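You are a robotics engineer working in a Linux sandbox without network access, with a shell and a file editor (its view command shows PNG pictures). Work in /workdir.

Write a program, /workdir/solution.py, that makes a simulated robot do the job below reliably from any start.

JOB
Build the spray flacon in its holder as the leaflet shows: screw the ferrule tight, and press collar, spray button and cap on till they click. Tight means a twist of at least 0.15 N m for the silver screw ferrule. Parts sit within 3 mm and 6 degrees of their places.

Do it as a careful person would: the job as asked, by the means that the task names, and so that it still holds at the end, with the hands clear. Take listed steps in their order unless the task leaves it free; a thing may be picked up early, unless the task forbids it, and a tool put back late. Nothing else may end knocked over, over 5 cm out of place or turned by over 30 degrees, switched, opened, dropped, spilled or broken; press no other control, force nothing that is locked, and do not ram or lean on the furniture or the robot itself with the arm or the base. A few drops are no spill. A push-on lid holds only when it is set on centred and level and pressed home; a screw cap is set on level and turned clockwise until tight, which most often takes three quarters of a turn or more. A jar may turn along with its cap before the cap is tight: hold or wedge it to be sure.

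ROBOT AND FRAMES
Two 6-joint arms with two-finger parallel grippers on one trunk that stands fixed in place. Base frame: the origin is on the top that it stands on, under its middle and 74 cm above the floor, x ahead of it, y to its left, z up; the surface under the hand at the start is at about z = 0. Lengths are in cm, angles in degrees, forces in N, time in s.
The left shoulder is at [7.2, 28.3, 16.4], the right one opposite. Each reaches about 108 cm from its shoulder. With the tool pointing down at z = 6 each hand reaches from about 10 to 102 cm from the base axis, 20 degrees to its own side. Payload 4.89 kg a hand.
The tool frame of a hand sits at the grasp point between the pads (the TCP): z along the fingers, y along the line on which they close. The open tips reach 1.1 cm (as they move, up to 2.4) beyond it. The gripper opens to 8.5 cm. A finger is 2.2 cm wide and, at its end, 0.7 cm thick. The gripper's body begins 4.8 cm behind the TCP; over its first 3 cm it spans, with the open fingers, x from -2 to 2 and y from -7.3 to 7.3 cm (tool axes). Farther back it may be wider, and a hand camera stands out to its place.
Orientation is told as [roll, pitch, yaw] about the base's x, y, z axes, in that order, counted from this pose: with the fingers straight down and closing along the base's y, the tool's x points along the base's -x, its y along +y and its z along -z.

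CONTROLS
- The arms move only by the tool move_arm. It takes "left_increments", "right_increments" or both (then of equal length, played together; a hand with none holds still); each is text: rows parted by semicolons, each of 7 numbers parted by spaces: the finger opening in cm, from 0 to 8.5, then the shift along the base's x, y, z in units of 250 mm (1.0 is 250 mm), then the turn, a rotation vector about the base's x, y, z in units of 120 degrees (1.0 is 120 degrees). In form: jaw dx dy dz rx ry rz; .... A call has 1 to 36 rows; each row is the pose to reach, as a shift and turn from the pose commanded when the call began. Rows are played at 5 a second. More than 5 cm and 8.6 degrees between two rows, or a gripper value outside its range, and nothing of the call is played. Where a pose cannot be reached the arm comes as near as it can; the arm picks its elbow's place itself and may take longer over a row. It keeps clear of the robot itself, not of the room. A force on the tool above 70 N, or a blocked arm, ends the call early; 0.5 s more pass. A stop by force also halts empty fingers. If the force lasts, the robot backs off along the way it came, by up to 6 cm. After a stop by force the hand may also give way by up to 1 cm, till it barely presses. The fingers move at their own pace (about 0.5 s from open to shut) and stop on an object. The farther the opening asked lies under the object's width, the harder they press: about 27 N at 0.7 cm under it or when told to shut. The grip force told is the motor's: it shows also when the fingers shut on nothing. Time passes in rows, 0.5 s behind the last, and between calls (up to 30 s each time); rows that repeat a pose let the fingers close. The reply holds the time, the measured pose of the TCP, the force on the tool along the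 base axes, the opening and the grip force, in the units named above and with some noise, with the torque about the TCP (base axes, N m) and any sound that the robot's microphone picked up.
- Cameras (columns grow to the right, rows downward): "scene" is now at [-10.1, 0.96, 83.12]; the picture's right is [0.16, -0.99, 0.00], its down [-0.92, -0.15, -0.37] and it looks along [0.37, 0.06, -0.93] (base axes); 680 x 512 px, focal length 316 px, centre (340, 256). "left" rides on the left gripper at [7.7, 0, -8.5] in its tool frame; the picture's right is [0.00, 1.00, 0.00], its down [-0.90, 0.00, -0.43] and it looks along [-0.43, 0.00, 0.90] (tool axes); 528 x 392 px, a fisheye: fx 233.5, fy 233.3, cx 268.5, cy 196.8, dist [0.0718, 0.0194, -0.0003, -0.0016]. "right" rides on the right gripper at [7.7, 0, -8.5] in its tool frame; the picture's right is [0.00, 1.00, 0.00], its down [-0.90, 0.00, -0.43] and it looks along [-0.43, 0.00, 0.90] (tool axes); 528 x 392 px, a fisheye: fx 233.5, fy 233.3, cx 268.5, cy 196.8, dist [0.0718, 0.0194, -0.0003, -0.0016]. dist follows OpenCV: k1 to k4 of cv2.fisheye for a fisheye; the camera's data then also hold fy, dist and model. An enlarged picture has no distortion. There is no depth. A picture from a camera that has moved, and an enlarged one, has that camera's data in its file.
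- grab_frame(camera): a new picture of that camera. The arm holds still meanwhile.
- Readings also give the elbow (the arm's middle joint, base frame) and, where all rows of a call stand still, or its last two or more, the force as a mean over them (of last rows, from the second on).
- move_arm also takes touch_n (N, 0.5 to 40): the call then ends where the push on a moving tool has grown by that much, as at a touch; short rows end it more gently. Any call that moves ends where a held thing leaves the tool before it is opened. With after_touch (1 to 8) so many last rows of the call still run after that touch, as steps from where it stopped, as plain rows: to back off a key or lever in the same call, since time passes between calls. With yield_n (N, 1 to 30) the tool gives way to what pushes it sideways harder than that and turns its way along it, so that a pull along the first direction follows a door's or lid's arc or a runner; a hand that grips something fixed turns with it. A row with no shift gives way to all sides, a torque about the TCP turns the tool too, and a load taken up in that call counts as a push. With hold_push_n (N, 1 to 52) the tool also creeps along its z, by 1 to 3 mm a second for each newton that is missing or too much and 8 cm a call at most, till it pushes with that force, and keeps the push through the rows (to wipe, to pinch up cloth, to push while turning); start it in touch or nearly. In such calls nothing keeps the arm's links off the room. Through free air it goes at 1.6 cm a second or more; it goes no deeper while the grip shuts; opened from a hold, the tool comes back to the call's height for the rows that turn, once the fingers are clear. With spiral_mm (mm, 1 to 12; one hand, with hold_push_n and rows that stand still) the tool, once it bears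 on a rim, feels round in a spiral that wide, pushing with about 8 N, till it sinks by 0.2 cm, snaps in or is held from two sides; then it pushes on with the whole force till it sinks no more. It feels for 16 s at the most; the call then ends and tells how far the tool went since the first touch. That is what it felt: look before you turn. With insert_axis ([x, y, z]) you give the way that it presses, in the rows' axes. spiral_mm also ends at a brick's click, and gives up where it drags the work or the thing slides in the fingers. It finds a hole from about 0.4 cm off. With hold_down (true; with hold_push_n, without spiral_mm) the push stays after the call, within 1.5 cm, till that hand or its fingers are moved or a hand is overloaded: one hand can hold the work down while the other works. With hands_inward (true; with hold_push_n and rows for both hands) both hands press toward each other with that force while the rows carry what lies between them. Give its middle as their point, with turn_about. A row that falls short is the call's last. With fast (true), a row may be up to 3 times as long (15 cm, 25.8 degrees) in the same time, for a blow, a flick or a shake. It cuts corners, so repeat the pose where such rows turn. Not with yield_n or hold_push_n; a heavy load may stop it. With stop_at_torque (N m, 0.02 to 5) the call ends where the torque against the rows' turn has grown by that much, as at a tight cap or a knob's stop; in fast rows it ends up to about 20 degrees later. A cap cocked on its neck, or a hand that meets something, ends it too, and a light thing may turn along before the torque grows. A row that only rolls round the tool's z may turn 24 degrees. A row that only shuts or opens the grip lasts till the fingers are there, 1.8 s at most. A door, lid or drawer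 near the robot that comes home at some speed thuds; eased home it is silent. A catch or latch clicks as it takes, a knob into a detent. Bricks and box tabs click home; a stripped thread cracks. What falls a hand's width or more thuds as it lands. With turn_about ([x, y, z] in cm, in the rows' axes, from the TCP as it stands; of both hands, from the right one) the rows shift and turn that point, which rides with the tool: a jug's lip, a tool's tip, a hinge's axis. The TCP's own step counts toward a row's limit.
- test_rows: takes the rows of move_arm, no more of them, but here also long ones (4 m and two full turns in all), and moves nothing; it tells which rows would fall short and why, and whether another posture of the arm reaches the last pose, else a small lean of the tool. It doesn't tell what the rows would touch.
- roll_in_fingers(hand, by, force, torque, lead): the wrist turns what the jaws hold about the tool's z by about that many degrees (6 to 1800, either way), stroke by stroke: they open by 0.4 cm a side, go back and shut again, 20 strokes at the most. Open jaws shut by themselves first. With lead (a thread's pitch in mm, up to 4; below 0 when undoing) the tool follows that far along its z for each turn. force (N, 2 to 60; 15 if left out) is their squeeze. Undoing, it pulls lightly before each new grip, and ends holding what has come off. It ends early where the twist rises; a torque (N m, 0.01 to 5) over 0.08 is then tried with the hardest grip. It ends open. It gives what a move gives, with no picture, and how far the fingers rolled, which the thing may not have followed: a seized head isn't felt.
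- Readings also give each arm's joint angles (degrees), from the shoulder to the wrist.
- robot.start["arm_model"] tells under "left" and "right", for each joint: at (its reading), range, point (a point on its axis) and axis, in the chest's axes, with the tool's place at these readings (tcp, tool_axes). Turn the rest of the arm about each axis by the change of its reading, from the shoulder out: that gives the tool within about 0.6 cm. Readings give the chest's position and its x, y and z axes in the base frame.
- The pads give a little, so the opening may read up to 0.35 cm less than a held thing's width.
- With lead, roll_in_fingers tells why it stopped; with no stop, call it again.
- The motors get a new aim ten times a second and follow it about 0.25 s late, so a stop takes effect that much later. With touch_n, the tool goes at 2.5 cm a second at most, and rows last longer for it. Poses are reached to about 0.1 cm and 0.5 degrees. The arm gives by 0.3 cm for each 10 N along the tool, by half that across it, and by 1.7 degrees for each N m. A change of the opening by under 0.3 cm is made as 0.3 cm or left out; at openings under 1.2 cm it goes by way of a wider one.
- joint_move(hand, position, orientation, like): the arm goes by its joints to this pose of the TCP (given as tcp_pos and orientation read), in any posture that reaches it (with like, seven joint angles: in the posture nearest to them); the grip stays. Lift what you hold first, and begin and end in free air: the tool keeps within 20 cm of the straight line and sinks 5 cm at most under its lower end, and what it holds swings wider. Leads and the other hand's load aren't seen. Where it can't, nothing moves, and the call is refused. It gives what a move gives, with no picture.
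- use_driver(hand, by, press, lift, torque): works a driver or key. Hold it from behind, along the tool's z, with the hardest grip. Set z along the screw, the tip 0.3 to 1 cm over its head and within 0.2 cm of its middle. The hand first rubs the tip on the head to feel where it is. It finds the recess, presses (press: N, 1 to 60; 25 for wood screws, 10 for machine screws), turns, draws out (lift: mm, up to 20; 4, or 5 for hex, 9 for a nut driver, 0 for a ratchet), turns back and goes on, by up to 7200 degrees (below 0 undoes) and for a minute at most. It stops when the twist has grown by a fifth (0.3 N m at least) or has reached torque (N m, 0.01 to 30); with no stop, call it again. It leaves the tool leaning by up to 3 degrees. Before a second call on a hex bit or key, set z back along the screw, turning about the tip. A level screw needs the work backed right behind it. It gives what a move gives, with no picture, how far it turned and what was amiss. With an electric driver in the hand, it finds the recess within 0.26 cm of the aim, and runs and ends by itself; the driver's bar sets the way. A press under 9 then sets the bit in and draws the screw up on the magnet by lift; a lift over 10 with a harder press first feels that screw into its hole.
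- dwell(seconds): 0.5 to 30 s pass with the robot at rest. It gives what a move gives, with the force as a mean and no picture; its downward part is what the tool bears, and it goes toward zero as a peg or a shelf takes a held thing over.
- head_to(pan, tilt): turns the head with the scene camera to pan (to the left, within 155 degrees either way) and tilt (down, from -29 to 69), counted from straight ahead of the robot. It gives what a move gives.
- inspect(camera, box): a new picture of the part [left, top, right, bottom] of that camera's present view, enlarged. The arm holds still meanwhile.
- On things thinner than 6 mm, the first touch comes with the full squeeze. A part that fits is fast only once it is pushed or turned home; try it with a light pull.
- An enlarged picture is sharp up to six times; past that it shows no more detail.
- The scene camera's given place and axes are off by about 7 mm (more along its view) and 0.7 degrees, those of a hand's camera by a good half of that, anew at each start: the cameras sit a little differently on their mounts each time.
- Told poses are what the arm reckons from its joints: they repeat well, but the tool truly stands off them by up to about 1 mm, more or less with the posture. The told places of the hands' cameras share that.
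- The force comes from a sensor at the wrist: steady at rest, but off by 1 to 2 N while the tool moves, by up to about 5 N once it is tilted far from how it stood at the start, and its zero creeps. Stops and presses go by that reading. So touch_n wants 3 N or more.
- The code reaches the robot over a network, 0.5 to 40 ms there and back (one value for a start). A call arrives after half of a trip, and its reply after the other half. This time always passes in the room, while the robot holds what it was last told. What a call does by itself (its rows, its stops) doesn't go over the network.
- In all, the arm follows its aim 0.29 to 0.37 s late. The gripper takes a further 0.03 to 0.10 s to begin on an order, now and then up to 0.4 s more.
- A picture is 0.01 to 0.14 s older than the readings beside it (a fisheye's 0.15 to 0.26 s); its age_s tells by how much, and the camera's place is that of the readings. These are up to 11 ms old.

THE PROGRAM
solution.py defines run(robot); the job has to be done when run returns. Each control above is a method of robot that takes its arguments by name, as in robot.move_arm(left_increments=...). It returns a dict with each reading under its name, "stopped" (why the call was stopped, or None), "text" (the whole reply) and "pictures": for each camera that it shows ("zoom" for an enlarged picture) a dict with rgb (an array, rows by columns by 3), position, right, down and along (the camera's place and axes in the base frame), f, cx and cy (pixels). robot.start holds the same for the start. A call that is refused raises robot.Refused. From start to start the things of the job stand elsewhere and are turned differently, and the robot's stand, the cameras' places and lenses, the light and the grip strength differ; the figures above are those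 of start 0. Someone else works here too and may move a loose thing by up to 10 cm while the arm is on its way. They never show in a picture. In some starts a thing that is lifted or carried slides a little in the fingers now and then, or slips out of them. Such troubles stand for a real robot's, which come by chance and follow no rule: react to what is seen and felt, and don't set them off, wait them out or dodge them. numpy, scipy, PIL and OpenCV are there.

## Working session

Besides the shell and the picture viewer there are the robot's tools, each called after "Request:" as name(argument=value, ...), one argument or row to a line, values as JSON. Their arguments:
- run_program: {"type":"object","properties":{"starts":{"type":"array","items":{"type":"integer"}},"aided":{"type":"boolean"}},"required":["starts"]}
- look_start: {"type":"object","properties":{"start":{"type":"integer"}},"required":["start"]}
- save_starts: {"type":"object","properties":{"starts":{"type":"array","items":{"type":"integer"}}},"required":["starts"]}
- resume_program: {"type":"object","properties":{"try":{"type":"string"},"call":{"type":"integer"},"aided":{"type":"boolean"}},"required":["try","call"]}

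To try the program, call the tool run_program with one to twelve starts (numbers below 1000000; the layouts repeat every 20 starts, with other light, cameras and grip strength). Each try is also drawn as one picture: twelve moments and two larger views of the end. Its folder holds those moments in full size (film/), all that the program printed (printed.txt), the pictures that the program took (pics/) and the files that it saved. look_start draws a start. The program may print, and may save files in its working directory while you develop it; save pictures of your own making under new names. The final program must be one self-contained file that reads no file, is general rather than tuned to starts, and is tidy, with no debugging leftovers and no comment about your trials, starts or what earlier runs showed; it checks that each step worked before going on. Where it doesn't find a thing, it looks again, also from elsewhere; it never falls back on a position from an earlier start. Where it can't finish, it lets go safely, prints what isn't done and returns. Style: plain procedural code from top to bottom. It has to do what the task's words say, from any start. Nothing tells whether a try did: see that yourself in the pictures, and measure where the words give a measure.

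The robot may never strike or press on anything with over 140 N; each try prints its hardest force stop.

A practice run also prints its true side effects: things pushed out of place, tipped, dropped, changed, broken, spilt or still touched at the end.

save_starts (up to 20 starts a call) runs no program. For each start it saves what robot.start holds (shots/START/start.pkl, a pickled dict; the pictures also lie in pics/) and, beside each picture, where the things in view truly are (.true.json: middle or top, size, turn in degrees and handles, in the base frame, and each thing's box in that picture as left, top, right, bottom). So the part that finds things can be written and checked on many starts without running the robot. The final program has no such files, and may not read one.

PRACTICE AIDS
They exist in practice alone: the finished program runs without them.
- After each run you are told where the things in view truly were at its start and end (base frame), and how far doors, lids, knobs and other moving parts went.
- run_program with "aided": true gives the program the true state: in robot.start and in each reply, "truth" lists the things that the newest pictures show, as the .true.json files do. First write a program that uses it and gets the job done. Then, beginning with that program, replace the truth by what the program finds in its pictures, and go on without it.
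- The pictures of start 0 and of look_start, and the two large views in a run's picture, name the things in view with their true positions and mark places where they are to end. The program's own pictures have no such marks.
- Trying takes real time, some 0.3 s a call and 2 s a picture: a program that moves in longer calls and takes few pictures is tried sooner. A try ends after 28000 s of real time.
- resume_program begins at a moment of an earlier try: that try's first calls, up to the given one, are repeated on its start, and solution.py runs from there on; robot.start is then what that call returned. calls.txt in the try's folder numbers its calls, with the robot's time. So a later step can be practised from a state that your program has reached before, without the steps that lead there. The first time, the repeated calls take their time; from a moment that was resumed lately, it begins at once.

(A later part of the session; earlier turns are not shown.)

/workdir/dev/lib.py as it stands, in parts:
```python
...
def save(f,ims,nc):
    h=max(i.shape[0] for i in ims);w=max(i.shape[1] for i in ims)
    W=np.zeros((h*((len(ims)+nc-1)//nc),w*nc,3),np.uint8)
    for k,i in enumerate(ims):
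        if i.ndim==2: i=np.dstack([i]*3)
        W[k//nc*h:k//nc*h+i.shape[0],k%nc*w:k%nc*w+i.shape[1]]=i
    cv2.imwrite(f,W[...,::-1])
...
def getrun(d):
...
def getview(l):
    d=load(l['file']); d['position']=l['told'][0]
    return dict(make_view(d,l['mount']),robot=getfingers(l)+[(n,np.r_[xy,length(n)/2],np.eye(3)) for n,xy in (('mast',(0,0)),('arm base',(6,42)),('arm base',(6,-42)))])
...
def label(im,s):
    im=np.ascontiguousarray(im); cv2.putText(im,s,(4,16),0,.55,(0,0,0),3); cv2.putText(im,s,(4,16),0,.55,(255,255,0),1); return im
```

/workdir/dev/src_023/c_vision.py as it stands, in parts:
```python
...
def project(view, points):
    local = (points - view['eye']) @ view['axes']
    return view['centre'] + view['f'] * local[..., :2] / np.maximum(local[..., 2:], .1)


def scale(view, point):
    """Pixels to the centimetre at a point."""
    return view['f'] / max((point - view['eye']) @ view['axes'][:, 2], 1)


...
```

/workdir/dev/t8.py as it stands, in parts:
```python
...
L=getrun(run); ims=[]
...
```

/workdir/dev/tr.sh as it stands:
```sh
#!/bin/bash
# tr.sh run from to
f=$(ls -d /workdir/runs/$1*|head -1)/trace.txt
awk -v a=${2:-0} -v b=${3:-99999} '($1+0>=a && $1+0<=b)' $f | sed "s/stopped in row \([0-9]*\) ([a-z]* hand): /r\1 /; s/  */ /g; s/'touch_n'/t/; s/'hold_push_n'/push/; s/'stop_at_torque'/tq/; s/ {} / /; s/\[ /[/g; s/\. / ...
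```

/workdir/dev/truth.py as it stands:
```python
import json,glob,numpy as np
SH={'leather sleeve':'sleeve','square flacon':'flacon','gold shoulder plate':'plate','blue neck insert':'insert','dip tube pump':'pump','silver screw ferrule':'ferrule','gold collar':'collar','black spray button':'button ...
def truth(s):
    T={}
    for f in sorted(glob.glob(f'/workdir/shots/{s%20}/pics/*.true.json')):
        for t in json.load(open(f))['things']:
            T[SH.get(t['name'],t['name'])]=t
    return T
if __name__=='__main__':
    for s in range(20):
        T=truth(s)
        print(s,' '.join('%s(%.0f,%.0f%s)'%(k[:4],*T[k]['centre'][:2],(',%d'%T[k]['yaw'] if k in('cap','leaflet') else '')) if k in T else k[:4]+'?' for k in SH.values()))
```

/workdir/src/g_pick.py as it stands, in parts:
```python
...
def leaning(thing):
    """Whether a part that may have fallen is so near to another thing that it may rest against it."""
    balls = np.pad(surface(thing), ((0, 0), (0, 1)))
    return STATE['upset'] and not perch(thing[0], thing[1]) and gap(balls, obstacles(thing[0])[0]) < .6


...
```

Request:
run_program(
  starts=[61,64,69,71,74,75,76,77],
  aided=true,
)

```text
start 61: the program ran to its end; ended at 632 s after 329 calls; force stops 0; side effects: none; picture: runs/025_start61/film.png
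truly, at the start (base frame, cm): leather sleeve middle [46.1, 37.5, 1.8], turned 71.0 degrees; square flacon middle [21.5, -1.4, 4.5], turned -118.0 degrees; gold shoulder plate middle [29.3, 29.9, 0.6], turned -38.0 degrees; blue neck insert middle [12.9, 29.8, 0.8], turned 120.0 degrees; dip tube pump middle [42.0, 20.5, 5.8], turned -90.0 degrees; silver screw ferrule middle [29.2, -19.9, 1.3], turned -104.0 degrees; gold collar middle [30.3, -4.9, 1.6], turned -10.0 degrees; black spray button middle [27.1, 21.9, 0.7], turned -46.0 degrees; walnut cap middle [35.7, -17.3, 1.9], turned 81.0 degrees; flacon leaflet middle [56.7, 6.8, 13.3], turned -95.0 degrees; red hose coupling middle [37.9, 48.5, 0.8], turned -90.0 degrees; red hose coupling middle [37.9, 58.5, 0.8], turned -90.0 degrees; blue hose coupling middle [37.9, 66.5, 0.8], turned -90.0 degrees
truly, at the end (base frame, cm): leather sleeve middle [33.1, 6.5, 2.6], turned 90.0 degrees; square flacon middle [33.1, 6.5, 5.7], turned -90.0 degrees; gold shoulder plate middle [33.1, 6.6, 8.1], turned -90.0 degrees; blue neck insert middle [33.1, 6.5, 10.0], turned 134.0 degrees; dip tube pump middle [33.1, 6.5, 7.7], turned -91.0 degrees; silver screw ferrule middle [33.1, 6.5, 10.4], turned -18.0 degrees; gold collar middle [33.1, 6.5, 10.3], turned -25.0 degrees; black spray button middle [33.1, 6.5, 12.9], turned -91.0 degrees; walnut cap middle [33.1, 6.5, 11.8], turned -29.0 degrees; flacon leaflet middle [56.7, 6.8, 13.3], turned -95.0 degrees
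The flacon is built. ['flacon', 'ferrule', 'button'] ['ferrule', 'button'] real 1019 cpu 125

start 64: the program ran to its end; ended at 638 s after 343 calls; force stops 0; side effects: none; picture: runs/025_start64/film.png
truly, at the start (base frame, cm): leather sleeve middle [20.0, 8.9, 1.8], turned -102.0 degrees; square flacon middle [22.9, -12.3, 4.5], turned 140.0 degrees; gold shoulder plate middle [39.5, -9.0, 0.6], turned -41.0 degrees; blue neck insert middle [28.8, -24.1, 0.8], turned -94.0 degrees; dip tube pump middle [37.0, 10.5, 5.8], turned -90.0 degrees; silver screw ferrule middle [12.0, -25.2, 1.3], turned -57.0 degrees; gold collar middle [14.7, -1.5, 1.6], turned -168.0 degrees; black spray button middle [31.6, 7.7, 0.7], turned 41.0 degrees; walnut cap middle [35.9, -22.7, 1.9], turned -80.0 degrees; flacon leaflet middle [54.8, -13.6, 13.3], turned -92.0 degrees; red hose coupling middle [32.9, 38.5, 0.8], turned -90.0 degrees
truly, at the end (base frame, cm): leather sleeve middle [28.0, -3.5, 2.6], turned -91.0 degrees; square flacon middle [28.1, -3.6, 5.7], turned -91.0 degrees; gold shoulder plate middle [28.1, -3.6, 8.1], turned -91.0 degrees; blue neck insert middle [28.1, -3.6, 10.0], turned -98.0 degrees; dip tube pump middle [28.1, -3.6, 7.7], turned -90.0 degrees; gold collar middle [28.1, -3.6, 10.3], turned -167.0 degrees; black spray button middle [28.1, -3.6, 12.9], turned -90.0 degrees; walnut cap middle [28.1, -3.6, 11.8], turned 30.0 degrees; flacon leaflet middle [54.8, -13.6, 13.3], turned -92.0 degrees
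The flacon has slipped out of the fingers.
The flacon is built. ['flacon', 'insert', 'cap'] ['flacon', 'insert', 'cap'] real 1049 cpu 112

start 69: the program ran to its end; ended at 599 s after 369 calls; force stops 0; side effects: none; picture: runs/025_start69/film.png
truly, at the start (base frame, cm): leather sleeve middle [33.1, -7.9, 1.8], turned 91.0 degrees; square flacon middle [42.9, 20.7, 4.5], turned -48.0 degrees; gold shoulder plate middle [10.6, -0.9, 0.6], turned 142.0 degrees; blue neck insert middle [20.8, 3.8, 0.8], turned -80.0 degrees; dip tube pump middle [32.0, 5.5, 5.8], turned -90.0 degrees; silver screw ferrule middle [6.1, -9.0, 1.3], turned -61.0 degrees; gold collar middle [4.4, -21.1, 1.6], turned 46.0 degrees; black spray button middle [33.2, -17.9, 0.7], turned -165.0 degrees; walnut cap middle [17.9, -23.0, 1.9], turned -72.0 degrees; flacon leaflet middle [48.7, -7.9, 13.3], turned -92.0 degrees
truly, at the end (base frame, cm): leather sleeve middle [23.0, -8.5, 2.6], turned 90.0 degrees; square flacon middle [23.0, -8.6, 5.7], turned -90.0 degrees; gold shoulder plate middle [23.0, -8.6, 8.1], turned -90.0 degrees; blue neck insert middle [23.0, -8.6, 10.0], turned -90.0 degrees; dip tube pump middle [23.0, -8.6, 7.7], turned -94.0 degrees; silver screw ferrule middle [23.0, -8.6, 10.4], turned 171.0 degrees; gold collar middle [23.0, -8.6, 10.3], turned 31.0 degrees; black spray button middle [36.6, -8.2, 0.7], turned 5.0 degrees; walnut cap middle [17.9, -23.0, 1.9], turned -72.0 degrees; flacon leaflet middle [48.7, -7.9, 13.3], turned -92.0 degrees
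Stopped: the button does not go on.
Not mounted: button, cap. ['insert', 'ferrule', 'button'] ['insert', 'ferrule', 'button'] real 994 cpu 97

start 71: the program ran to its end; ended at 499 s after 295 calls; force stops 1, the hardest at 70 N; side effects: fl ferrule is still touched; picture: runs/025_start71/film.png
truly, at the start (base frame, cm): leather sleeve middle [26.7, -6.2, 1.8], turned 56.0 degrees; square flacon middle [49.5, 27.3, 4.5], turned -28.0 degrees; gold shoulder plate middle [28.8, 17.6, 0.6], turned 26.0 degrees; blue neck insert middle [31.8, -13.0, 0.8], turned -172.0 degrees; dip tube pump middle [47.0, 15.5, 5.8], turned -90.0 degrees; silver screw ferrule middle [15.0, 16.0, 1.3], turned 155.0 degrees; gold collar middle [24.8, 9.8, 1.6], turned 131.0 degrees; black spray button middle [31.7, 11.5, 0.7], turned -89.0 degrees; walnut cap middle [29.7, -22.9, 1.9], turned 100.0 degrees; flacon leaflet middle [53.6, -10.3, 13.3], turned -101.0 degrees; red hose coupling middle [42.9, 43.5, 0.8], turned -90.0 degrees; red hose coupling middle [42.9, 53.5, 0.8], turned -90.0 degrees; blue hose coupling middle [42.9, 61.5, 0.8], turned -90.0 degrees
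truly, at the end (base frame, cm): leather sleeve middle [38.0, 1.5, 2.6], turned 90.0 degrees; square flacon middle [-19.7, -86.8, 33.3], turned 43.0 degrees; gold shoulder plate middle [-19.7, -86.8, 35.7], turned -137.0 degrees; dip tube pump middle [-19.7, -86.8, 35.4], turned 40.0 degrees; silver screw ferrule middle [-19.7, -86.8, 38.5], turned -150.0 degrees; gold collar middle [24.8, 9.8, 1.6], turned 131.0 degrees; black spray button middle [31.7, 11.5, 0.7], turned -89.0 degrees; walnut cap middle [29.7, -22.9, 1.9], turned 100.0 degrees; flacon leaflet middle [53.6, -10.3, 13.3], turned -101.0 degrees
The flacon has slipped out of the fingers.
The flacon has slipped out of the fingers.
Stopped: the ferrule is not to be found.
Not mounted: ferrule, collar, button, cap. ['flacon', 'ferrule'] ['flacon', 'flacon', 'ferrule', 'ferrule'] real 1049 cpu 115

start 74: the program ran to its end; ended at 504 s after 279 calls; force stops 0; side effects: none; picture: runs/025_start74/film.png
truly, at the start (base frame, cm): leather sleeve middle [30.8, 33.4, 1.8], turned 13.0 degrees; square flacon middle [38.8, 21.1, 4.5], turned 105.0 degrees; gold shoulder plate middle [30.1, 18.8, 0.6], turned -120.0 degrees; blue neck insert middle [19.0, -1.7, 0.8], turned -50.0 degrees; dip tube pump middle [47.0, 20.5, 5.8], turned -90.0 degrees; silver screw ferrule middle [26.7, 3.8, 1.3], turned -128.0 degrees; gold collar middle [45.6, 2.5, 1.6], turned -123.0 degrees; black spray button middle [34.1, -8.7, 0.7], turned -161.0 degrees; walnut cap middle [45.8, -9.9, 1.9], turned 58.0 degrees; red hose coupling middle [42.9, 48.5, 0.8], turned -90.0 degrees; flacon leaflet middle [64.4, 13.1, 13.3], turned -86.0 degrees; red hose coupling middle [42.9, 58.5, 0.8],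 turned -90.0 degrees; blue hose coupling middle [42.9, 66.5, 0.8], turned -90.0 degrees
truly, at the end (base frame, cm): leather sleeve middle [38.0, 6.5, 2.6], turned 89.0 degrees; square flacon middle [38.0, 6.5, 5.7], turned 90.0 degrees; gold shoulder plate middle [38.0, 6.5, 8.1], turned -90.0 degrees; blue neck insert middle [38.0, 6.5, 10.0], turned -51.0 degrees; dip tube pump middle [38.0, 6.5, 7.7], turned -90.0 degrees; silver screw ferrule middle [38.0, 6.5, 10.4], turned 69.0 degrees; gold collar middle [38.0, 6.5, 10.3], turned -124.0 degrees; black spray button middle [38.0, 6.5, 12.9], turned -87.0 degrees; walnut cap middle [38.0, 6.5, 11.8], turned 31.0 degrees; flacon leaflet middle [64.4, 13.1, 13.3], turned -86.0 degrees
The flacon is built. ['sleeve', 'collar', 'cap'] ['sleeve', 'collar', 'cap'] real 835 cpu 88

start 75: the program ran to its end; ended at 681 s after 319 calls; force stops 0; side effects: none; picture: runs/025_start75/film.png
truly, at the start (base frame, cm): leather sleeve middle [24.4, -14.9, 1.8], turned 127.0 degrees; square flacon middle [38.0, 6.7, 4.5], turned 108.0 degrees; gold shoulder plate middle [49.6, 18.8, 0.6], turned -88.0 degrees; blue neck insert middle [43.6, 17.4, 0.8], turned 96.0 degrees; dip tube pump middle [47.0, 5.5, 5.8], turned -90.0 degrees; silver screw ferrule middle [30.1, -31.1, 1.3], turned 86.0 degrees; gold collar middle [50.7, -23.5, 1.6], turned 46.0 degrees; black spray button middle [17.4, -15.4, 0.7], turned 152.0 degrees; walnut cap middle [42.5, -34.9, 1.9], turned -55.0 degrees; flacon leaflet middle [65.2, -17.7, 13.3], turned -91.0 degrees; red hose coupling middle [42.9, 33.5, 0.8], turned -90.0 degrees
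truly, at the end (base frame, cm): leather sleeve middle [38.0, -8.5, 2.6], turned 90.0 degrees; square flacon middle [38.0, -8.5, 5.7], turned -89.0 degrees; gold shoulder plate middle [38.0, -8.5, 8.1], turned -90.0 degrees; blue neck insert middle [38.0, -8.5, 10.0], turned 101.0 degrees; dip tube pump middle [47.0, 5.5, 5.8], turned 127.0 degrees; silver screw ferrule middle [30.1, -31.1, 1.3], turned 86.0 degrees; gold collar middle [50.7, -23.5, 1.6], turned 46.0 degrees; black spray button middle [17.4, -15.4, 0.7], turned 152.0 degrees; walnut cap middle [42.5, -34.9, 1.9], turned -55.0 degrees; flacon leaflet middle [65.2, -17.7, 13.3], turned -91.0 degrees
The flacon has slipped out of the fingers.
Stopped: the left arm cannot get out of the way.
Not mounted: pump, ferrule, collar, button, cap. ['flacon', 'insert', 'pump'] ['flacon', 'insert', 'pump'] real 1057 cpu 206

start 76: the program ran to its end; ended at 696 s after 420 calls; force stops 0; side effects: none; picture: runs/025_start76/film.png
truly, at the start (base frame, cm): leather sleeve middle [26.0, 16.6, 1.8], turned -57.0 degrees; square flacon middle [19.9, 7.9, 4.5], turned 74.0 degrees; gold shoulder plate middle [45.0, 6.8, 0.6], turned -167.0 degrees; blue neck insert middle [42.9, -1.0, 0.8], turned -127.0 degrees; dip tube pump middle [47.0, 0.5, 5.8], turned -90.0 degrees; silver screw ferrule middle [46.8, -28.1, 1.3], turned 163.0 degrees; gold collar middle [40.7, -25.3, 1.6], turned 12.0 degrees; black spray button middle [48.6, -14.9, 0.7], turned 100.0 degrees; walnut cap middle [21.6, -20.5, 1.9], turned 66.0 degrees; flacon leaflet middle [64.7, -11.9, 13.3], turned -90.0 degrees; red hose coupling middle [42.9, 28.5, 0.8], turned -90.0 degrees; red hose coupling middle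 [42.9, 38.5, 0.8], turned -90.0 degrees
truly, at the end (base frame, cm): leather sleeve middle [38.0, -13.5, 2.6], turned -91.0 degrees; square flacon middle [38.0, -13.5, 5.7], turned 89.0 degrees; gold shoulder plate middle [38.0, -13.5, 8.1], turned -91.0 degrees; blue neck insert middle [38.0, -13.5, 10.0], turned -129.0 degrees; dip tube pump middle [38.0, -13.5, 7.7], turned -92.0 degrees; silver screw ferrule middle [38.0, -13.5, 10.4], turned -139.0 degrees; gold collar middle [38.0, -13.5, 10.3], turned 9.0 degrees; black spray button middle [42.3, -14.1, 1.5], turned 5.0 degrees; walnut cap middle [21.6, -20.5, 1.9], turned 66.0 degrees; flacon leaflet middle [64.7, -11.9, 13.3], turned -90.0 degrees
Stopped: the left arm cannot get out of the way.
Not mounted: button, cap. ['ferrule', 'collar', 'button'] ['ferrule', 'collar', 'button'] real 1165 cpu 149

start 77: the program ran to its end; ended at 784 s after 294 calls; force stops 0; side effects: none; picture: runs/025_start77/film.png
truly, at the start (base frame, cm): leather sleeve middle [23.7, -21.1, 1.8], turned 56.0 degrees; square flacon middle [19.8, 28.3, 4.5], turned -156.0 degrees; gold shoulder plate middle [9.0, -5.4, 0.6], turned 147.0 degrees; blue neck insert middle [16.4, 8.4, 0.8], turned 128.0 degrees; dip tube pump middle [37.0, 10.5, 5.8], turned -90.0 degrees; silver screw ferrule middle [37.7, 1.1, 1.3], turned -73.0 degrees; gold collar middle [32.5, -23.5, 1.6], turned 126.0 degrees; black spray button middle [42.6, -18.6, 0.7], turned 150.0 degrees; walnut cap middle [38.6, -11.0, 1.9], turned -108.0 degrees; flacon leaflet middle [55.6, -4.5, 13.3], turned -90.0 degrees
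truly, at the end (base frame, cm): leather sleeve middle [28.0, -3.5, 2.6], turned 90.0 degrees; square flacon middle [32.9, 4.2, 2.1], turned -118.0 degrees; gold shoulder plate middle [9.0, -5.4, 0.6], turned 147.0 degrees; blue neck insert middle [16.4, 8.4, 0.8], turned 128.0 degrees; dip tube pump middle [37.0, 10.5, 5.8], turned -90.0 degrees; silver screw ferrule middle [39.7, 0.2, 1.3], turned -70.0 degrees; gold collar middle [32.5, -23.5, 1.6], turned 126.0 degrees; black spray button middle [42.6, -18.6, 0.7], turned 150.0 degrees; walnut cap middle [38.6, -11.0, 1.9], turned -108.0 degrees; flacon leaflet middle [55.6, -4.5, 13.3], turned -90.0 degrees; red hose coupling middle [32.9, 38.5, 0.8], turned -90.0 degrees
The flacon has slipped out of the fingers.
Stopped: the flacon does not go on.
Not mounted: flacon, plate, insert, pump, ferrule, collar, button, cap. ['flacon'] ['flacon'] real 1214 cpu 365
```

```bash
cd /workdir; grep -n "DROP" runs/025_start71/trace.txt; awk '/DROP ferrule/{f=1} f' runs/025_start71/trace.txt | sed "s/stopped in row \([0-9]*\) ([a-z]* hand): /r\1 /; s/  */ /g; s/ {} / /; s/\[ /[/g; s/\. / /g" | cut -c1-200 | grep -v "best_sighting.*None\|leaning\|refine" | head -60
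```

```text
81: 115.2 DROP flacon@[46.66 20.85 19.34] y137.0 t0.3
284: 336.8 DROP ferrule@[38.07  1.41 15.64] y-80.6 t0.3
 336.8 DROP ferrule@[38.07 1.41 15.64] y-80.6 t0.3
 338.4 mv r {'jaw': 3.9} [38.14, 1.42, 17.59] [0.0, -0.2, -170.7] F [-0.6, -0.1, 0.1] T 0.01 w 3.96 0.0 
 339.6 mv r {'jaw': 0} [38.14, 1.42, 17.59] [0.0, -0.2, -170.7] F [-0.7, -0.1, -0.1] T 0.01 w 0.0 28.1 
The ferrule has slipped out of the fingers.
 339.6 put_on (ferrule) -> False
 339.6 choose_grasp (ferrule@[38.09 1.41 10.85] y90.6 t0.0) -> ([38.09 1.41 12.82 105 0 ], 2.40)
 344.3 mv r [38.09 1.41 17.65 105 0 ] [38.13, 1.4, 17.61] [-0.1, -0.1, 105.2] F [-0.2, 0.1, 0.3] T 0.02 w 3.81 0.1 
 344.3 look #46 approach ('blue neck insert', [38.1, 1.5, 10.0], 0)
 344.3 sight (view, ferrule) -> (0.84, ferrule@[38.04 1.55 10.85] y90.6 t0.0)
 346.4 mv r [38.04 1.55 15.12 105 0 ] [38.02, 1.56, 15.14] [-0.1, -0.1, 105.2] F [-0.2, -0.4, 0.4] T 0.01 w 3.81 0.1 
 348.4 mv r [38.04 1.55 12.82 105 0 ] {'touch_n': 6} [38.04, 1.57, 12.81] [-0.1, -0.1, 105.2] F [0.0, -0.1, 0.2] T 0.02 w 3.81 0.0 
 348.4 look #47 between_fingers
 348.4 between_fingers (ferrule@[38.04 1.55 10.85] y90.6 t0.0) -> ferrule@[38.04 1.54 10.85] y90.6 t0.0
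 349.8 mv r {'jaw': 0} [38.04, 1.57, 12.82] [-0.1, -0.1, 105.2] F [0.0, -0.3, 0.9] T 0.02 w 2.4 34.3 
 350.7 mv r [38.04 1.55 14.32 105 0 ] [38.09, 1.56, 14.3] [0.0, -0.1, 105.2] F [-1.0, -0.1, -1.5] T 0.0 w 2.4 34.9 
 350.7 pick_up (ferrule) -> True
 354.2 mv r [38.06 1.41 17.67 189.27 0 ] [38.06, 1.46, 17.63] [0.2, 0.0, -171.0] F [0.0, -0.2, -1.3] T 0.01 w 2.4 34.9 
 354.2 look #48 measure_in_hand
 354.2 in hand ferrule@[38.09 1.48 15.68] y174.4 t0.3 d [-0 0.03 0.02] dyaw 0.0 above 5.28 [([38.1, 1.5, 15.7], 0)]
 355.9 mv r [38.06 1.38 17.67 189.27 0 ] [38.06, 1.46, 17.67] [0.2, 0.0, -170.5] F [-0.1, 0.2, -1.5] T 0.01 w 2.4 34.4 
 358.0 mv r [38.06 1.38 12.2 189.27 0 ] {'touch_n': 5} STOP [38.07, 1.35, 16.03] [0.2, 0.0, -170.5] F [-0.4, -0.8, 0.1] T 0.02 w 2.4 34.8 ['r8 TOUCH; ']
 359.2 mv r [38.06 1.38 12.2 189.27 0 ] {'touch_n': 9} STOP [38.11, 1.36, 16.04] [0.2, 0.0, -170.5] F [-0.1, -0.4, -0.9] T 0.0 w 2.4 35.1 ['r3 TOUCH; ']
 359.2 look #49 measure_in_hand
 359.2 in hand ferrule@[38.14 1.39 14.08] y174.9 t0.3 d [-0 0.01 -0 ] dyaw 0.0 above 3.68 [([38.2, 1.5, 14.1], 0)]
 359.2 sink (ferrule) -> False
 360.5 mv r [38.06 1.38 16.34 189.27 0 ] [38.11, 1.35, 16.29] [0.2, 0.0, -170.5] F [-0.5, -0.2, -1.4] T 0.0 w 2.4 34.6 
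 361.8 mv r [38.06 1.38 16.34 189.27 0 ] [38.11, 1.35, 16.28] [0.2, 0.0, -170.5] F [-0.3, 0.0, -1.8] T 0.01 w 2.4 34.8 
 363.0 mv r [38.06 1.38 12.27 189.27 0 ] {'touch_n': 5} STOP [38.01, 1.37, 16.0] [-0.3, 0.1, -171.0] F [-0.5, 0.4, 1.0] T 0.01 w 2.4 34.1 ['r3 TOUCH; ']
 364.2 mv r [38.06 1.38 12.21 189.27 0 ] {'touch_n': 9} STOP [38.02, 1.38, 16.01] [-0.3, 0.1, -171.1] F [-0.3, -0.2, 0.0] T 0.02 w 2.4 34.4 ['r3 TOUCH; ']
 364.2 look #50 measure_in_hand
 364.2 in hand ferrule@[38.05 1.41 14.07] y174.3 t0.3 d [0 -0.01 0.02] dyaw 0.0 above 3.67 [([38.1, 1.5, 14.1], 1)]
 364.2 sink (ferrule) -> False
 365.5 mv r [38.06 1.38 16.31 189.27 0 ] [37.99, 1.37, 16.28] [-0.3, 0.0, -171.0] F [-0.5, -0.1, -1.9] T 0.01 w 2.4 34.9 
 366.7 mv r [38.16 1.39 16.31 189.27 0 ] [38.11, 1.37, 16.31] [-0.3, 0.1, -171.0] F [-0.5, -0.1, -1.6] T 0.0 w 2.4 34.4 
 367.9 mv r [38.16 1.39 12.19 189.27 0 ] {'touch_n': 5} STOP [38.21, 1.41, 16.05] [0.1, -0.1, -170.6] F [-0.3, -0.1, -0.8] T 0.01 w 2.4 34.6 ['r3 TOUCH; ']
 369.1 mv r [38.16 1.39 12.19 189.27 0 ] {'touch_n': 9} STOP [38.21, 1.42, 16.05] [0.1, 0.0, -170.6] F [-0.2, 0.1, -1.3] T 0.01 w 2.4 34.5 ['r3 TOUCH; ']
 369.1 look #51 measure_in_hand
 369.1 in hand ferrule@[38.24 1.44 14.1 ] y174.8 t0.2 d [0 -0 -0.01] dyaw 0.0 above 3.70 [([38.3, 1.5, 14.1], 1)]
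 369.1 sink (ferrule) -> False
 370.3 mv r [38.16 1.39 16.35 189.27 0 ] [38.22, 1.43, 16.28] [0.1, 0.0, -170.6] F [-0.3, 0.0, -1.9] T 0.0 w 2.4 34.3 
 371.5 mv r [37.96 1.39 16.35 189.27 0 ] [37.99, 1.41, 16.33] [0.1, 0.0, -170.6] F [0.0, 0.0, -1.7] T 0.01 w 2.4 34.6 
 372.7 mv r [37.96 1.39 12.22 189.27 0 ] {'touch_n': 5} STOP [37.9, 1.42, 16.06] [0.1, 0.0, -170.6] F [-0.3, 0.1, -1.2] T 0.02 w 2.4 35.0 ['r3 TOUCH; ']
 373.9 mv r [37.96 1.39 12.2 189.27 0 ] {'touch_n': 9} STOP [37.91, 1.43, 16.06] [0.1, 0.0, -170.6] F [-0.5, 0.0, -0.7] T 0.02 w 2.4 34.8 ['r3 TOUCH; ']
 373.9 look #52 measure_in_hand
 373.9 in hand ferrule@[37.94 1.46 14.14] y174.8 t0.2 d [-0 0.01 0.02] dyaw 0.0 above 3.74 [([38.0, 1.5, 14.1], 1)]
 373.9 sink (ferrule) -> False
 375.2 mv r [37.96 1.39 16.36 189.27 0 ] [37.9, 1.43, 16.28] [0.1, 0.0, -170.6] F [-0.1, 0.1, -1.6] T 0.0 w 2.4 35.0 
 376.4 mv r [38.06 1.48 16.36 189.27 0 ] [38.02, 1.52, 16.27] [0.1, 0.0, -170.6] F [-0.1, -0.2, -1.3] T 0.02 w 2.4 34.7 
 377.6 mv r [38.06 1.48 12.26 189.27 0 ] {'touch_n': 5} STOP [38.12, 1.42, 16.04] [0.1, 0.0, -170.6] F [0.2, 0.1, -0.6] T 0.02 w 2.4 34.8 ['r3 TOUCH; ']
 378.8 mv r [38.06 1.48 12.17 189.27 0 ] {'touch_n': 9} STOP [38.12, 1.43, 16.04] [0.1, -0.1, -170.6] F [-0.3, -0.3, -1.5] T -0.01 w 2.4 34.7 ['r3 TOUCH; ']
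 378.8 look #53 measure_in_hand
 378.8 in hand ferrule@[38.15 1.43 14.09] y174.8 t0.2 d [0 -0.03 -0.03] dyaw 0.0 above 3.69 [([38.2, 1.5, 14.1], 1)]
 378.8 sink (ferrule) -> False
 380.1 mv r [38.06 1.48 16.34 189.27 0 ] [38.13, 1.41, 16.28] [0.1, 0.0, -170.6] F [-0.6, -0.2, -1.8] T 0.0 w 2.4 34.8 
 381.4 mv r [38.05 1.31 16.34 189.27 0 ] [38.03, 1.32, 16.33] [0.1, 0.0, -170.6] F [-0.7, 0.0, -1.8] T 0.01 w 2.4 34.6 
 382.6 mv r [38.05 1.31 12.21 189.27 0 ] {'touch_n': 5} STOP [38.09, 1.31, 16.04] [-0.4, 0.0, -171.1] F [-0.5, -0.4, -0.7] T 0.0 w 2.4 35.6 ['r4 TOUCH; ']
 383.8 mv r [38.05 1.31 12.2 189.27 0 ] {'touch_n': 9} STOP [38.11, 1.28, 16.04] [-0.4, 0.0, -171.1] F [-0.5, 0.0, -0.9] T 0.01 w 2.35 34.8 ['r3 TOUCH; ']
 383.8 look #54 measure_in_hand
 383.8 in hand ferrule@[38.14 1.33 14.06] y174.3 t0.3 d [-0 0.03 -0.03] dyaw 0.0 above 3.66 [([38.2, 1.4, 14.1], 1)]
 383.8 sink (ferrule) -> False
```

```bash
cd /workdir && cat > dev/after.sh <<'E'
#!/bin/bash
# after.sh run part [n] [skip-regex]
awk "/DROP $2/{f=1} f" /workdir/runs/$1*/trace.txt | sed "s/stopped in row \([0-9]*\) ([a-z]* hand): /r\1 /; s/  */ /g; s/ {} / /; s/\[ /[/g; s/\. / /g; s/ F \[.*\] T [-0-9.]*//; s/'touch_n'/t/" | grep -v "best_sighting.*None\|leaning.*False\|refine\|likeliest${4:+\|$4}" | cut -c1-${5:-170} | head -${3:-60}
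E
chmod +x dev/after.sh; dev/after.sh 025_start69 button 50 " mv "
```

```text
 397.5 DROP button@[33.33 -17.8 15.06] y103.3 t0.0
The button has slipped out of the fingers.
 400.4 put_on (button) -> False
 403.3 look #48 overviews
 403.3 best_sighting ((view), button) -> button@[36.71 -8.08 0.66] y0.0 t0.0
 403.3 search_for (button) -> None
 403.3 choose_grasp (button@[36.71 -8.08 0.66] y0.0 t0.0) -> ([36.71 -8.08 2.85 -0 0 ], 1.38)
 408.4 look #49 approach ('black spray button', [36.6, -8.2, 0.7], 180)
 408.4 sight (view, button) -> (0.86, button@[36.74 -8.07 0.66] y0.0 t0.0)
 408.4 look #50 find_mark
 414.2 look #51 find_mark
 414.2 unreachable right [36.71 -8.08 10.82 -120 0 ]
 417.2 look #52 find_mark
 421.6 look #53 find_mark
 421.6 unreachable right [36.71 -8.08 18.82 180 0 ]
 421.6 find_mark (button) -> False
 421.6 pick_up (button) -> False
 421.6 choose_grasp (button@[36.74 -8.07 0.66] y0.0 t0.0) -> ([36.74 -8.07 2.85 -0 0 ], 1.38)
 426.0 look #54 approach ('black spray button', [36.6, -8.2, 0.7], 180)
 426.0 sight (view, button) -> (0.86, button@[36.73 -8.07 0.66] y0.0 t0.0)
 426.0 look #55 find_mark
 432.1 look #56 find_mark
 432.1 unreachable right [36.74 -8.07 10.82 -120 0 ]
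 435.6 look #57 find_mark
 439.8 look #58 find_mark
 439.8 unreachable right [36.74 -8.07 18.82 180 0 ]
 439.8 find_mark (button) -> False
 439.8 pick_up (button) -> False
 439.8 choose_grasp (button@[36.73 -8.07 0.66] y0.0 t0.0) -> ([36.73 -8.07 2.85 0 0 ], 1.38)
 444.3 look #59 approach ('black spray button', [36.6, -8.2, 0.7], 180)
 444.3 sight (view, button) -> (0.85, button@[36.74 -8.08 0.66] y0.0 t0.0)
 444.3 look #60 find_mark
 450.1 look #61 find_mark
 450.1 unreachable right [36.73 -8.07 10.82 -120 0 ]
 453.5 look #62 find_mark
 457.9 look #63 find_mark
 457.9 unreachable right [36.73 -8.07 18.82 180 0 ]
 457.9 find_mark (button) -> False
 457.9 pick_up (button) -> False
 457.9 choose_grasp (button@[36.74 -8.08 0.66] y0.0 t0.0) -> ([36.74 -8.08 2.85 0 0 ], 1.38)
 462.0 look #64 approach ('black spray button', [36.6, -8.2, 0.7], 180)
 462.0 sight (view, button) -> (0.88, button@[36.73 -8.07 0.66] y0.0 t0.0)
 462.0 look #65 find_mark
 468.0 look #66 find_mark
 468.0 unreachable right [36.74 -8.08 10.82 -120 0 ]
 471.4 look #67 find_mark
 475.8 look #68 find_mark
 475.8 unreachable right [36.74 -8.08 18.82 180 0 ]
 475.8 find_mark (button) -> False
 475.8 pick_up (button) -> False
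```

```bash
cd /workdir && dev/after.sh 025_start75 pump 30 " mv "; tail -8 runs/025_start75/trace.txt | sed "s/  */ /g" | cut -c1-330; echo; dev/after.sh 025_start76 button 24 " mv ";  tail -6 runs/025_start76/trace.txt | sed "s/  */ /g" | cut -c1-330
```

```text
 270.0 DROP pump@[44.73 1.97 17.43] y0.1 t0.1
The pump has slipped out of the fingers.
 273.0 put_on (pump) -> False
 274.6 look #39 overviews
 279.0 look #40 overviews
 279.0 best_sighting ((view), pump) -> pump@[47.52 2.77 0.64] y-161.2 t85.0
 279.0 search_for (pump) -> None
 279.0 choose_grasp (pump@[47.52 2.77 0.64] y-161.2 t85.0) -> ([50.77 3.88 2.64 18.8 0 ], 1.84)
 285.0 look #41 approach ('dip tube pump', [47.5, 2.8, 0.6], 85)
 285.0 sight (view, pump) -> (0.54, pump@[47.51 2.72 0.64] y-160.9 t85.0)
 285.0 leaning (pump@[47.51 2.72 0.64] y-160.9 t85.0) -> True
 301.5 relocate (left, pump@[47.51 2.72 0.64] y-160.9 t85.0, ((0, [50.75 3.84 2.64 19.07 0 ], 1.84, 0.00))) -> True
 301.5 pick_up (pump) -> False
 301.5 unreachable left [50.75 3.84 2.64 -160.93 0 ]
 315.1 unreachable right [50.75 3.84 2.64 199.07 0 ]
 325.0 choose_grasp (pump@[47.51 2.72 0.64] y-160.9 t85.0) -> ([50.75 3.84 2.64 19.07 0 ], 1.84)
 329.4 look #42 approach ('dip tube pump', [47.5, 2.8, 0.6], 85)
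 329.4 sight (view, pump) -> (0.56, pump@[47.52 2.76 0.64] y-161.0 t85.0)
 329.4 leaning (pump@[47.52 2.76 0.64] y-161.0 t85.0) -> True
 344.6 relocate (left, pump@[47.52 2.76 0.64] y-161.0 t85.0, ((0, [50.76 3.88 2.64 19.04 0 ], 1.84, 0.00))) -> True
 344.6 pick_up (pump) -> False
 344.6 choose_grasp (pump@[47.52 2.76 0.64] y-161.0 t85.0) -> ([50.76 3.88 2.64 -160.96 0 ], 1.84)
 351.1 look #43 approach ('dip tube pump', [47.5, 2.8, 0.6], 85)
 351.1 sight (view, pump) -> (0.72, pump@[47.43 2.75 0.64] y-161.3 t85.0)
 351.1 leaning (pump@[47.43 2.75 0.64] y-161.3 t85.0) -> True
 370.6 relocate (left, pump@[47.43 2.75 0.64] y-161.3 t85.0, ((0, [50.67 3.85 2.64 -161.26 0 ], 1.84, 0.00))) -> True
 370.6 pick_up (pump) -> False
 386.7 unreachable right [50.67 3.85 2.64 198.74 0 ]
 395.9 unreachable left [50.67 3.85 2.64 -161.26 0 ]
 395.9 choose_grasp (pump@[47.43 2.75 0.64] y-161.3 t85.0) -> ([50.67 3.85 2.64 18.74 0 ], 1.84)
 673.9 best_sighting ((view), pump) -> None
 676.3 mv l [ 38. -36. 28. 0. 0.] {} [37.98, -35.99, 28.01] [0.0, 0.0, 0.1] F [0.4, -0.4, 0.3] T 0.0 w 8.48 0.0 
 676.3 look #67 overviews
 676.3 best_sighting ((view), pump) -> None
 680.5 mv l [-19.94 86.74 40. 135. 0. ] {} STOP [37.96, -35.87, 28.92] [-0.2, -0.2, 0.1] F [0.1, -0.6, -0.4] T -0.02 w 8.48 0.0 ['left hand out of reach, approached as far as the arm can: row 1 (row 1: joint 3 at its end (1 is at the shoulder); short by 3.1 cm and 0.0 degrees)']
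Stopped: the left arm cannot get out of the way.
 681.4 mv l [ 37.96 -35.87 36.92 0.1 0. ] {} STOP [37.92, -35.77, 29.34] [-0.3, -0.2, 0.1] F [0.3, -0.6, -0.2] T 0.0 w 8.48 0.1 ['left hand out of reach, approached as far as the arm can: row 1 (row 1: joint 3 at its end (1 is at the shoulder); short by 3.6 cm and 0.0 degrees)']
Not mounted: pump, ferrule, collar, button, cap.

 499.2 DROP button@[42.41 -14.08 15.02] y-100.7 t0.4
The button has slipped out of the fingers.
 502.1 put_on (button) -> False
 504.2 look #65 overviews
 506.6 look #66 overviews
 509.6 look #67 overviews
 512.9 look #68 overviews
 516.9 look #69 overviews
 520.2 look #70 overviews
 524.3 look #71 overviews
 527.5 look #72 overviews
 530.5 look #73 overviews
 530.5 best_sighting ((view), button) -> button@[4.78 5.68 0.68] y26.7 t90.0
 530.5 search_for (button) -> None
 530.5 choose_grasp (button@[4.78 5.68 0.68] y26.7 t90.0) -> ([5.43 6 2.67 26.75 50 ], 1.38)
 535.2 look #74 approach ('walnut cap', [21.6, -20.5, 1.9], 90)
 535.2 best_sighting ((view), button) -> button@[10.79 17.37 0.68] y160.7 t90.0
 535.2 sight (view, button) -> (0.52, button@[10.79 17.37 0.68] y160.8 t90.0)
 535.2 choose_grasp (button@[10.79 17.37 0.68] y160.8 t90.0) -> ([10.98 17.3 2.65 -19.23 0 ], 1.38)
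 541.3 look #75 approach ('red hose coupling', [42.9, 28.5, 0.8], 90)
 541.3 sight (view, button) -> (0.00, button@[10.23 16.64 0.68] y67.0 t90.0)
 547.0 look #76 approach ('red hose coupling', [42.9, 28.5, 0.8], 90)
 547.0 sight (view, button) -> (0.00, button@[11.38 16.78 0.68] y117.0 t90.0)
 552.4 look #77 approach ('red hose coupling', [42.9, 28.5, 0.8], 90)
 692.8 look #107 overviews
 692.8 best_sighting ((view), button) -> None
 695.1 mv l [-19.95 86.76 40. 135. 0. ] {} STOP [37.98, -35.88, 28.89] [-0.4, -0.1, 0.0] F [0.3, -0.4, -0.2] T 0.02 w 8.51 0.1 ['left hand out of reach, approached as far as the arm can: row 1 (row 1: joint 3 at its end (1 is at the shoulder); short by 3.1 cm and 0.0 degrees)']
Stopped: the left arm cannot get out of the way.
 696.1 mv l [ 37.98 -35.88 36.89 0. 0. ] {} STOP [37.96, -35.77, 29.39] [-0.5, -0.2, 0.0] F [0.4, -0.5, -0.6] T 0.02 w 8.51 0.1 ['left hand out of reach, approached as far as the arm can: row 1 (row 1: joint 3 at its end (1 is at the shoulder); short by 3.6 cm and 1.0 degrees)']
Not mounted: button, cap.
```

```bash
cd /workdir && dev/tr.sh 025_start75 285 302 190; cat dev/t8.py; cat > dev/show.py <<'E'
exec(open('/workdir/dev/lib.py').read())
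# show.py run:i[:name[:halfcm]] ...
ims=[]
for a in sys.argv[1:]:
    p=a.split(':'); L=getrun(p[0]); l=L[int(p[1])]; v=getview(l); im=v['rgb']
    if len(p)>2:
        tr=[t for t in l['truth'] if p[2] in t['name']]
        c3=np.array(tr[0]['centre']) if tr else l['things'][p[2]][1]; h=float(p[3]) if len(p)>3 else 4
        c=project(v,c3); k=200/h/scale(v,c3)
        im=cv2.warpAffine(im,np.float32([[k,0,200-c[0]*k],[0,k,200-c[1]*k]]),(400,400),flags=cv2.INTER_CUBIC)
    else: im=cv2.resize(im,(533,400))
    ims.append(label(im,a[4:]))
save('/workdir/pics/show.png',ims,4)
E
python dev/show.py 025_start69:49:button:2 025_start69:50:button:2 025_start69:52:button:2 025_start75:41:pump:8 025_start76:65 025_start76:65:button:7 025_start76:73 025_start76:74
```

```text
 285.0 mv l [50.77 3.88 9.36 18.8 0] [50.72, 3.9, 9.38] [-0.1, 0.0, 18.5] F [0.4, -0.5, 0.5] T 0.0 w 3.21 0.2 
 285.0 look #41 approach ('dip tube pump', [47.5, 2.8, 0.6], 85)
 285.0 likeliest_rest (view, pump@[47.52 2.77 0.64] y-161.2 t85.0, [.]) -> pump@[47.51 2.72 0.64] y-160.9 t85.0
 285.0 sight (view, pump) -> (0.54, pump@[47.51 2.72 0.64] y-160.9 t85.0)
 285.0 leaning (pump@[47.51 2.72 0.64] y-160.9 t85.0) -> True
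 298.1 mv l [50.75 3.84 5.85 19.07 0] [50.76, 3.8, 5.84] [0.0, 0.1, 19.0] F [0.4, -0.7, 0.6] T 0.02 w 3.21 0.1 
 300.6 mv l [50.75 3.84 2.64 19.07 0] {t: 6} STOP [50.74, 3.83, 2.95] [0.1, 0.1, 19.0] F [0.7, 0.1, 1.1] T -0.02 w 3.21 0.5 ['r9 TOUCH; ']
 301.5 mv l [50.75 3.84 7.36 19.07 0] [50.72, 3.82, 7.32] [0.0, 0.1, 19.0] F [0.0, -0.7, 0.2] T 0.0 w 3.21 0.1 
 301.5 relocate (left, pump@[47.51 2.72 0.64] y-160.9 t85.0, ((0, [50.75 3.84 2.64 19.07 0], 1.84, 0.00))) -> True
 301.5 pick_up (pump) -> False
 301.5 unreachable left [50.75 3.84 2.64 -160.93 0]
exec(open('/workdir/dev/lib.py').read())
run=sys.argv[1]; idx=[int(a) for a in sys.argv[2].split(',')]
L=getrun(run); ims=[]
for i in idx:
    l=L[i]; v=getview(l)
    ims.append(label(cv2.resize(v['rgb'],(500,500)),'%d %s'%(i,l['who'])))
save('/workdir/pics/t8.png',ims,min(3,len(ims)))
```

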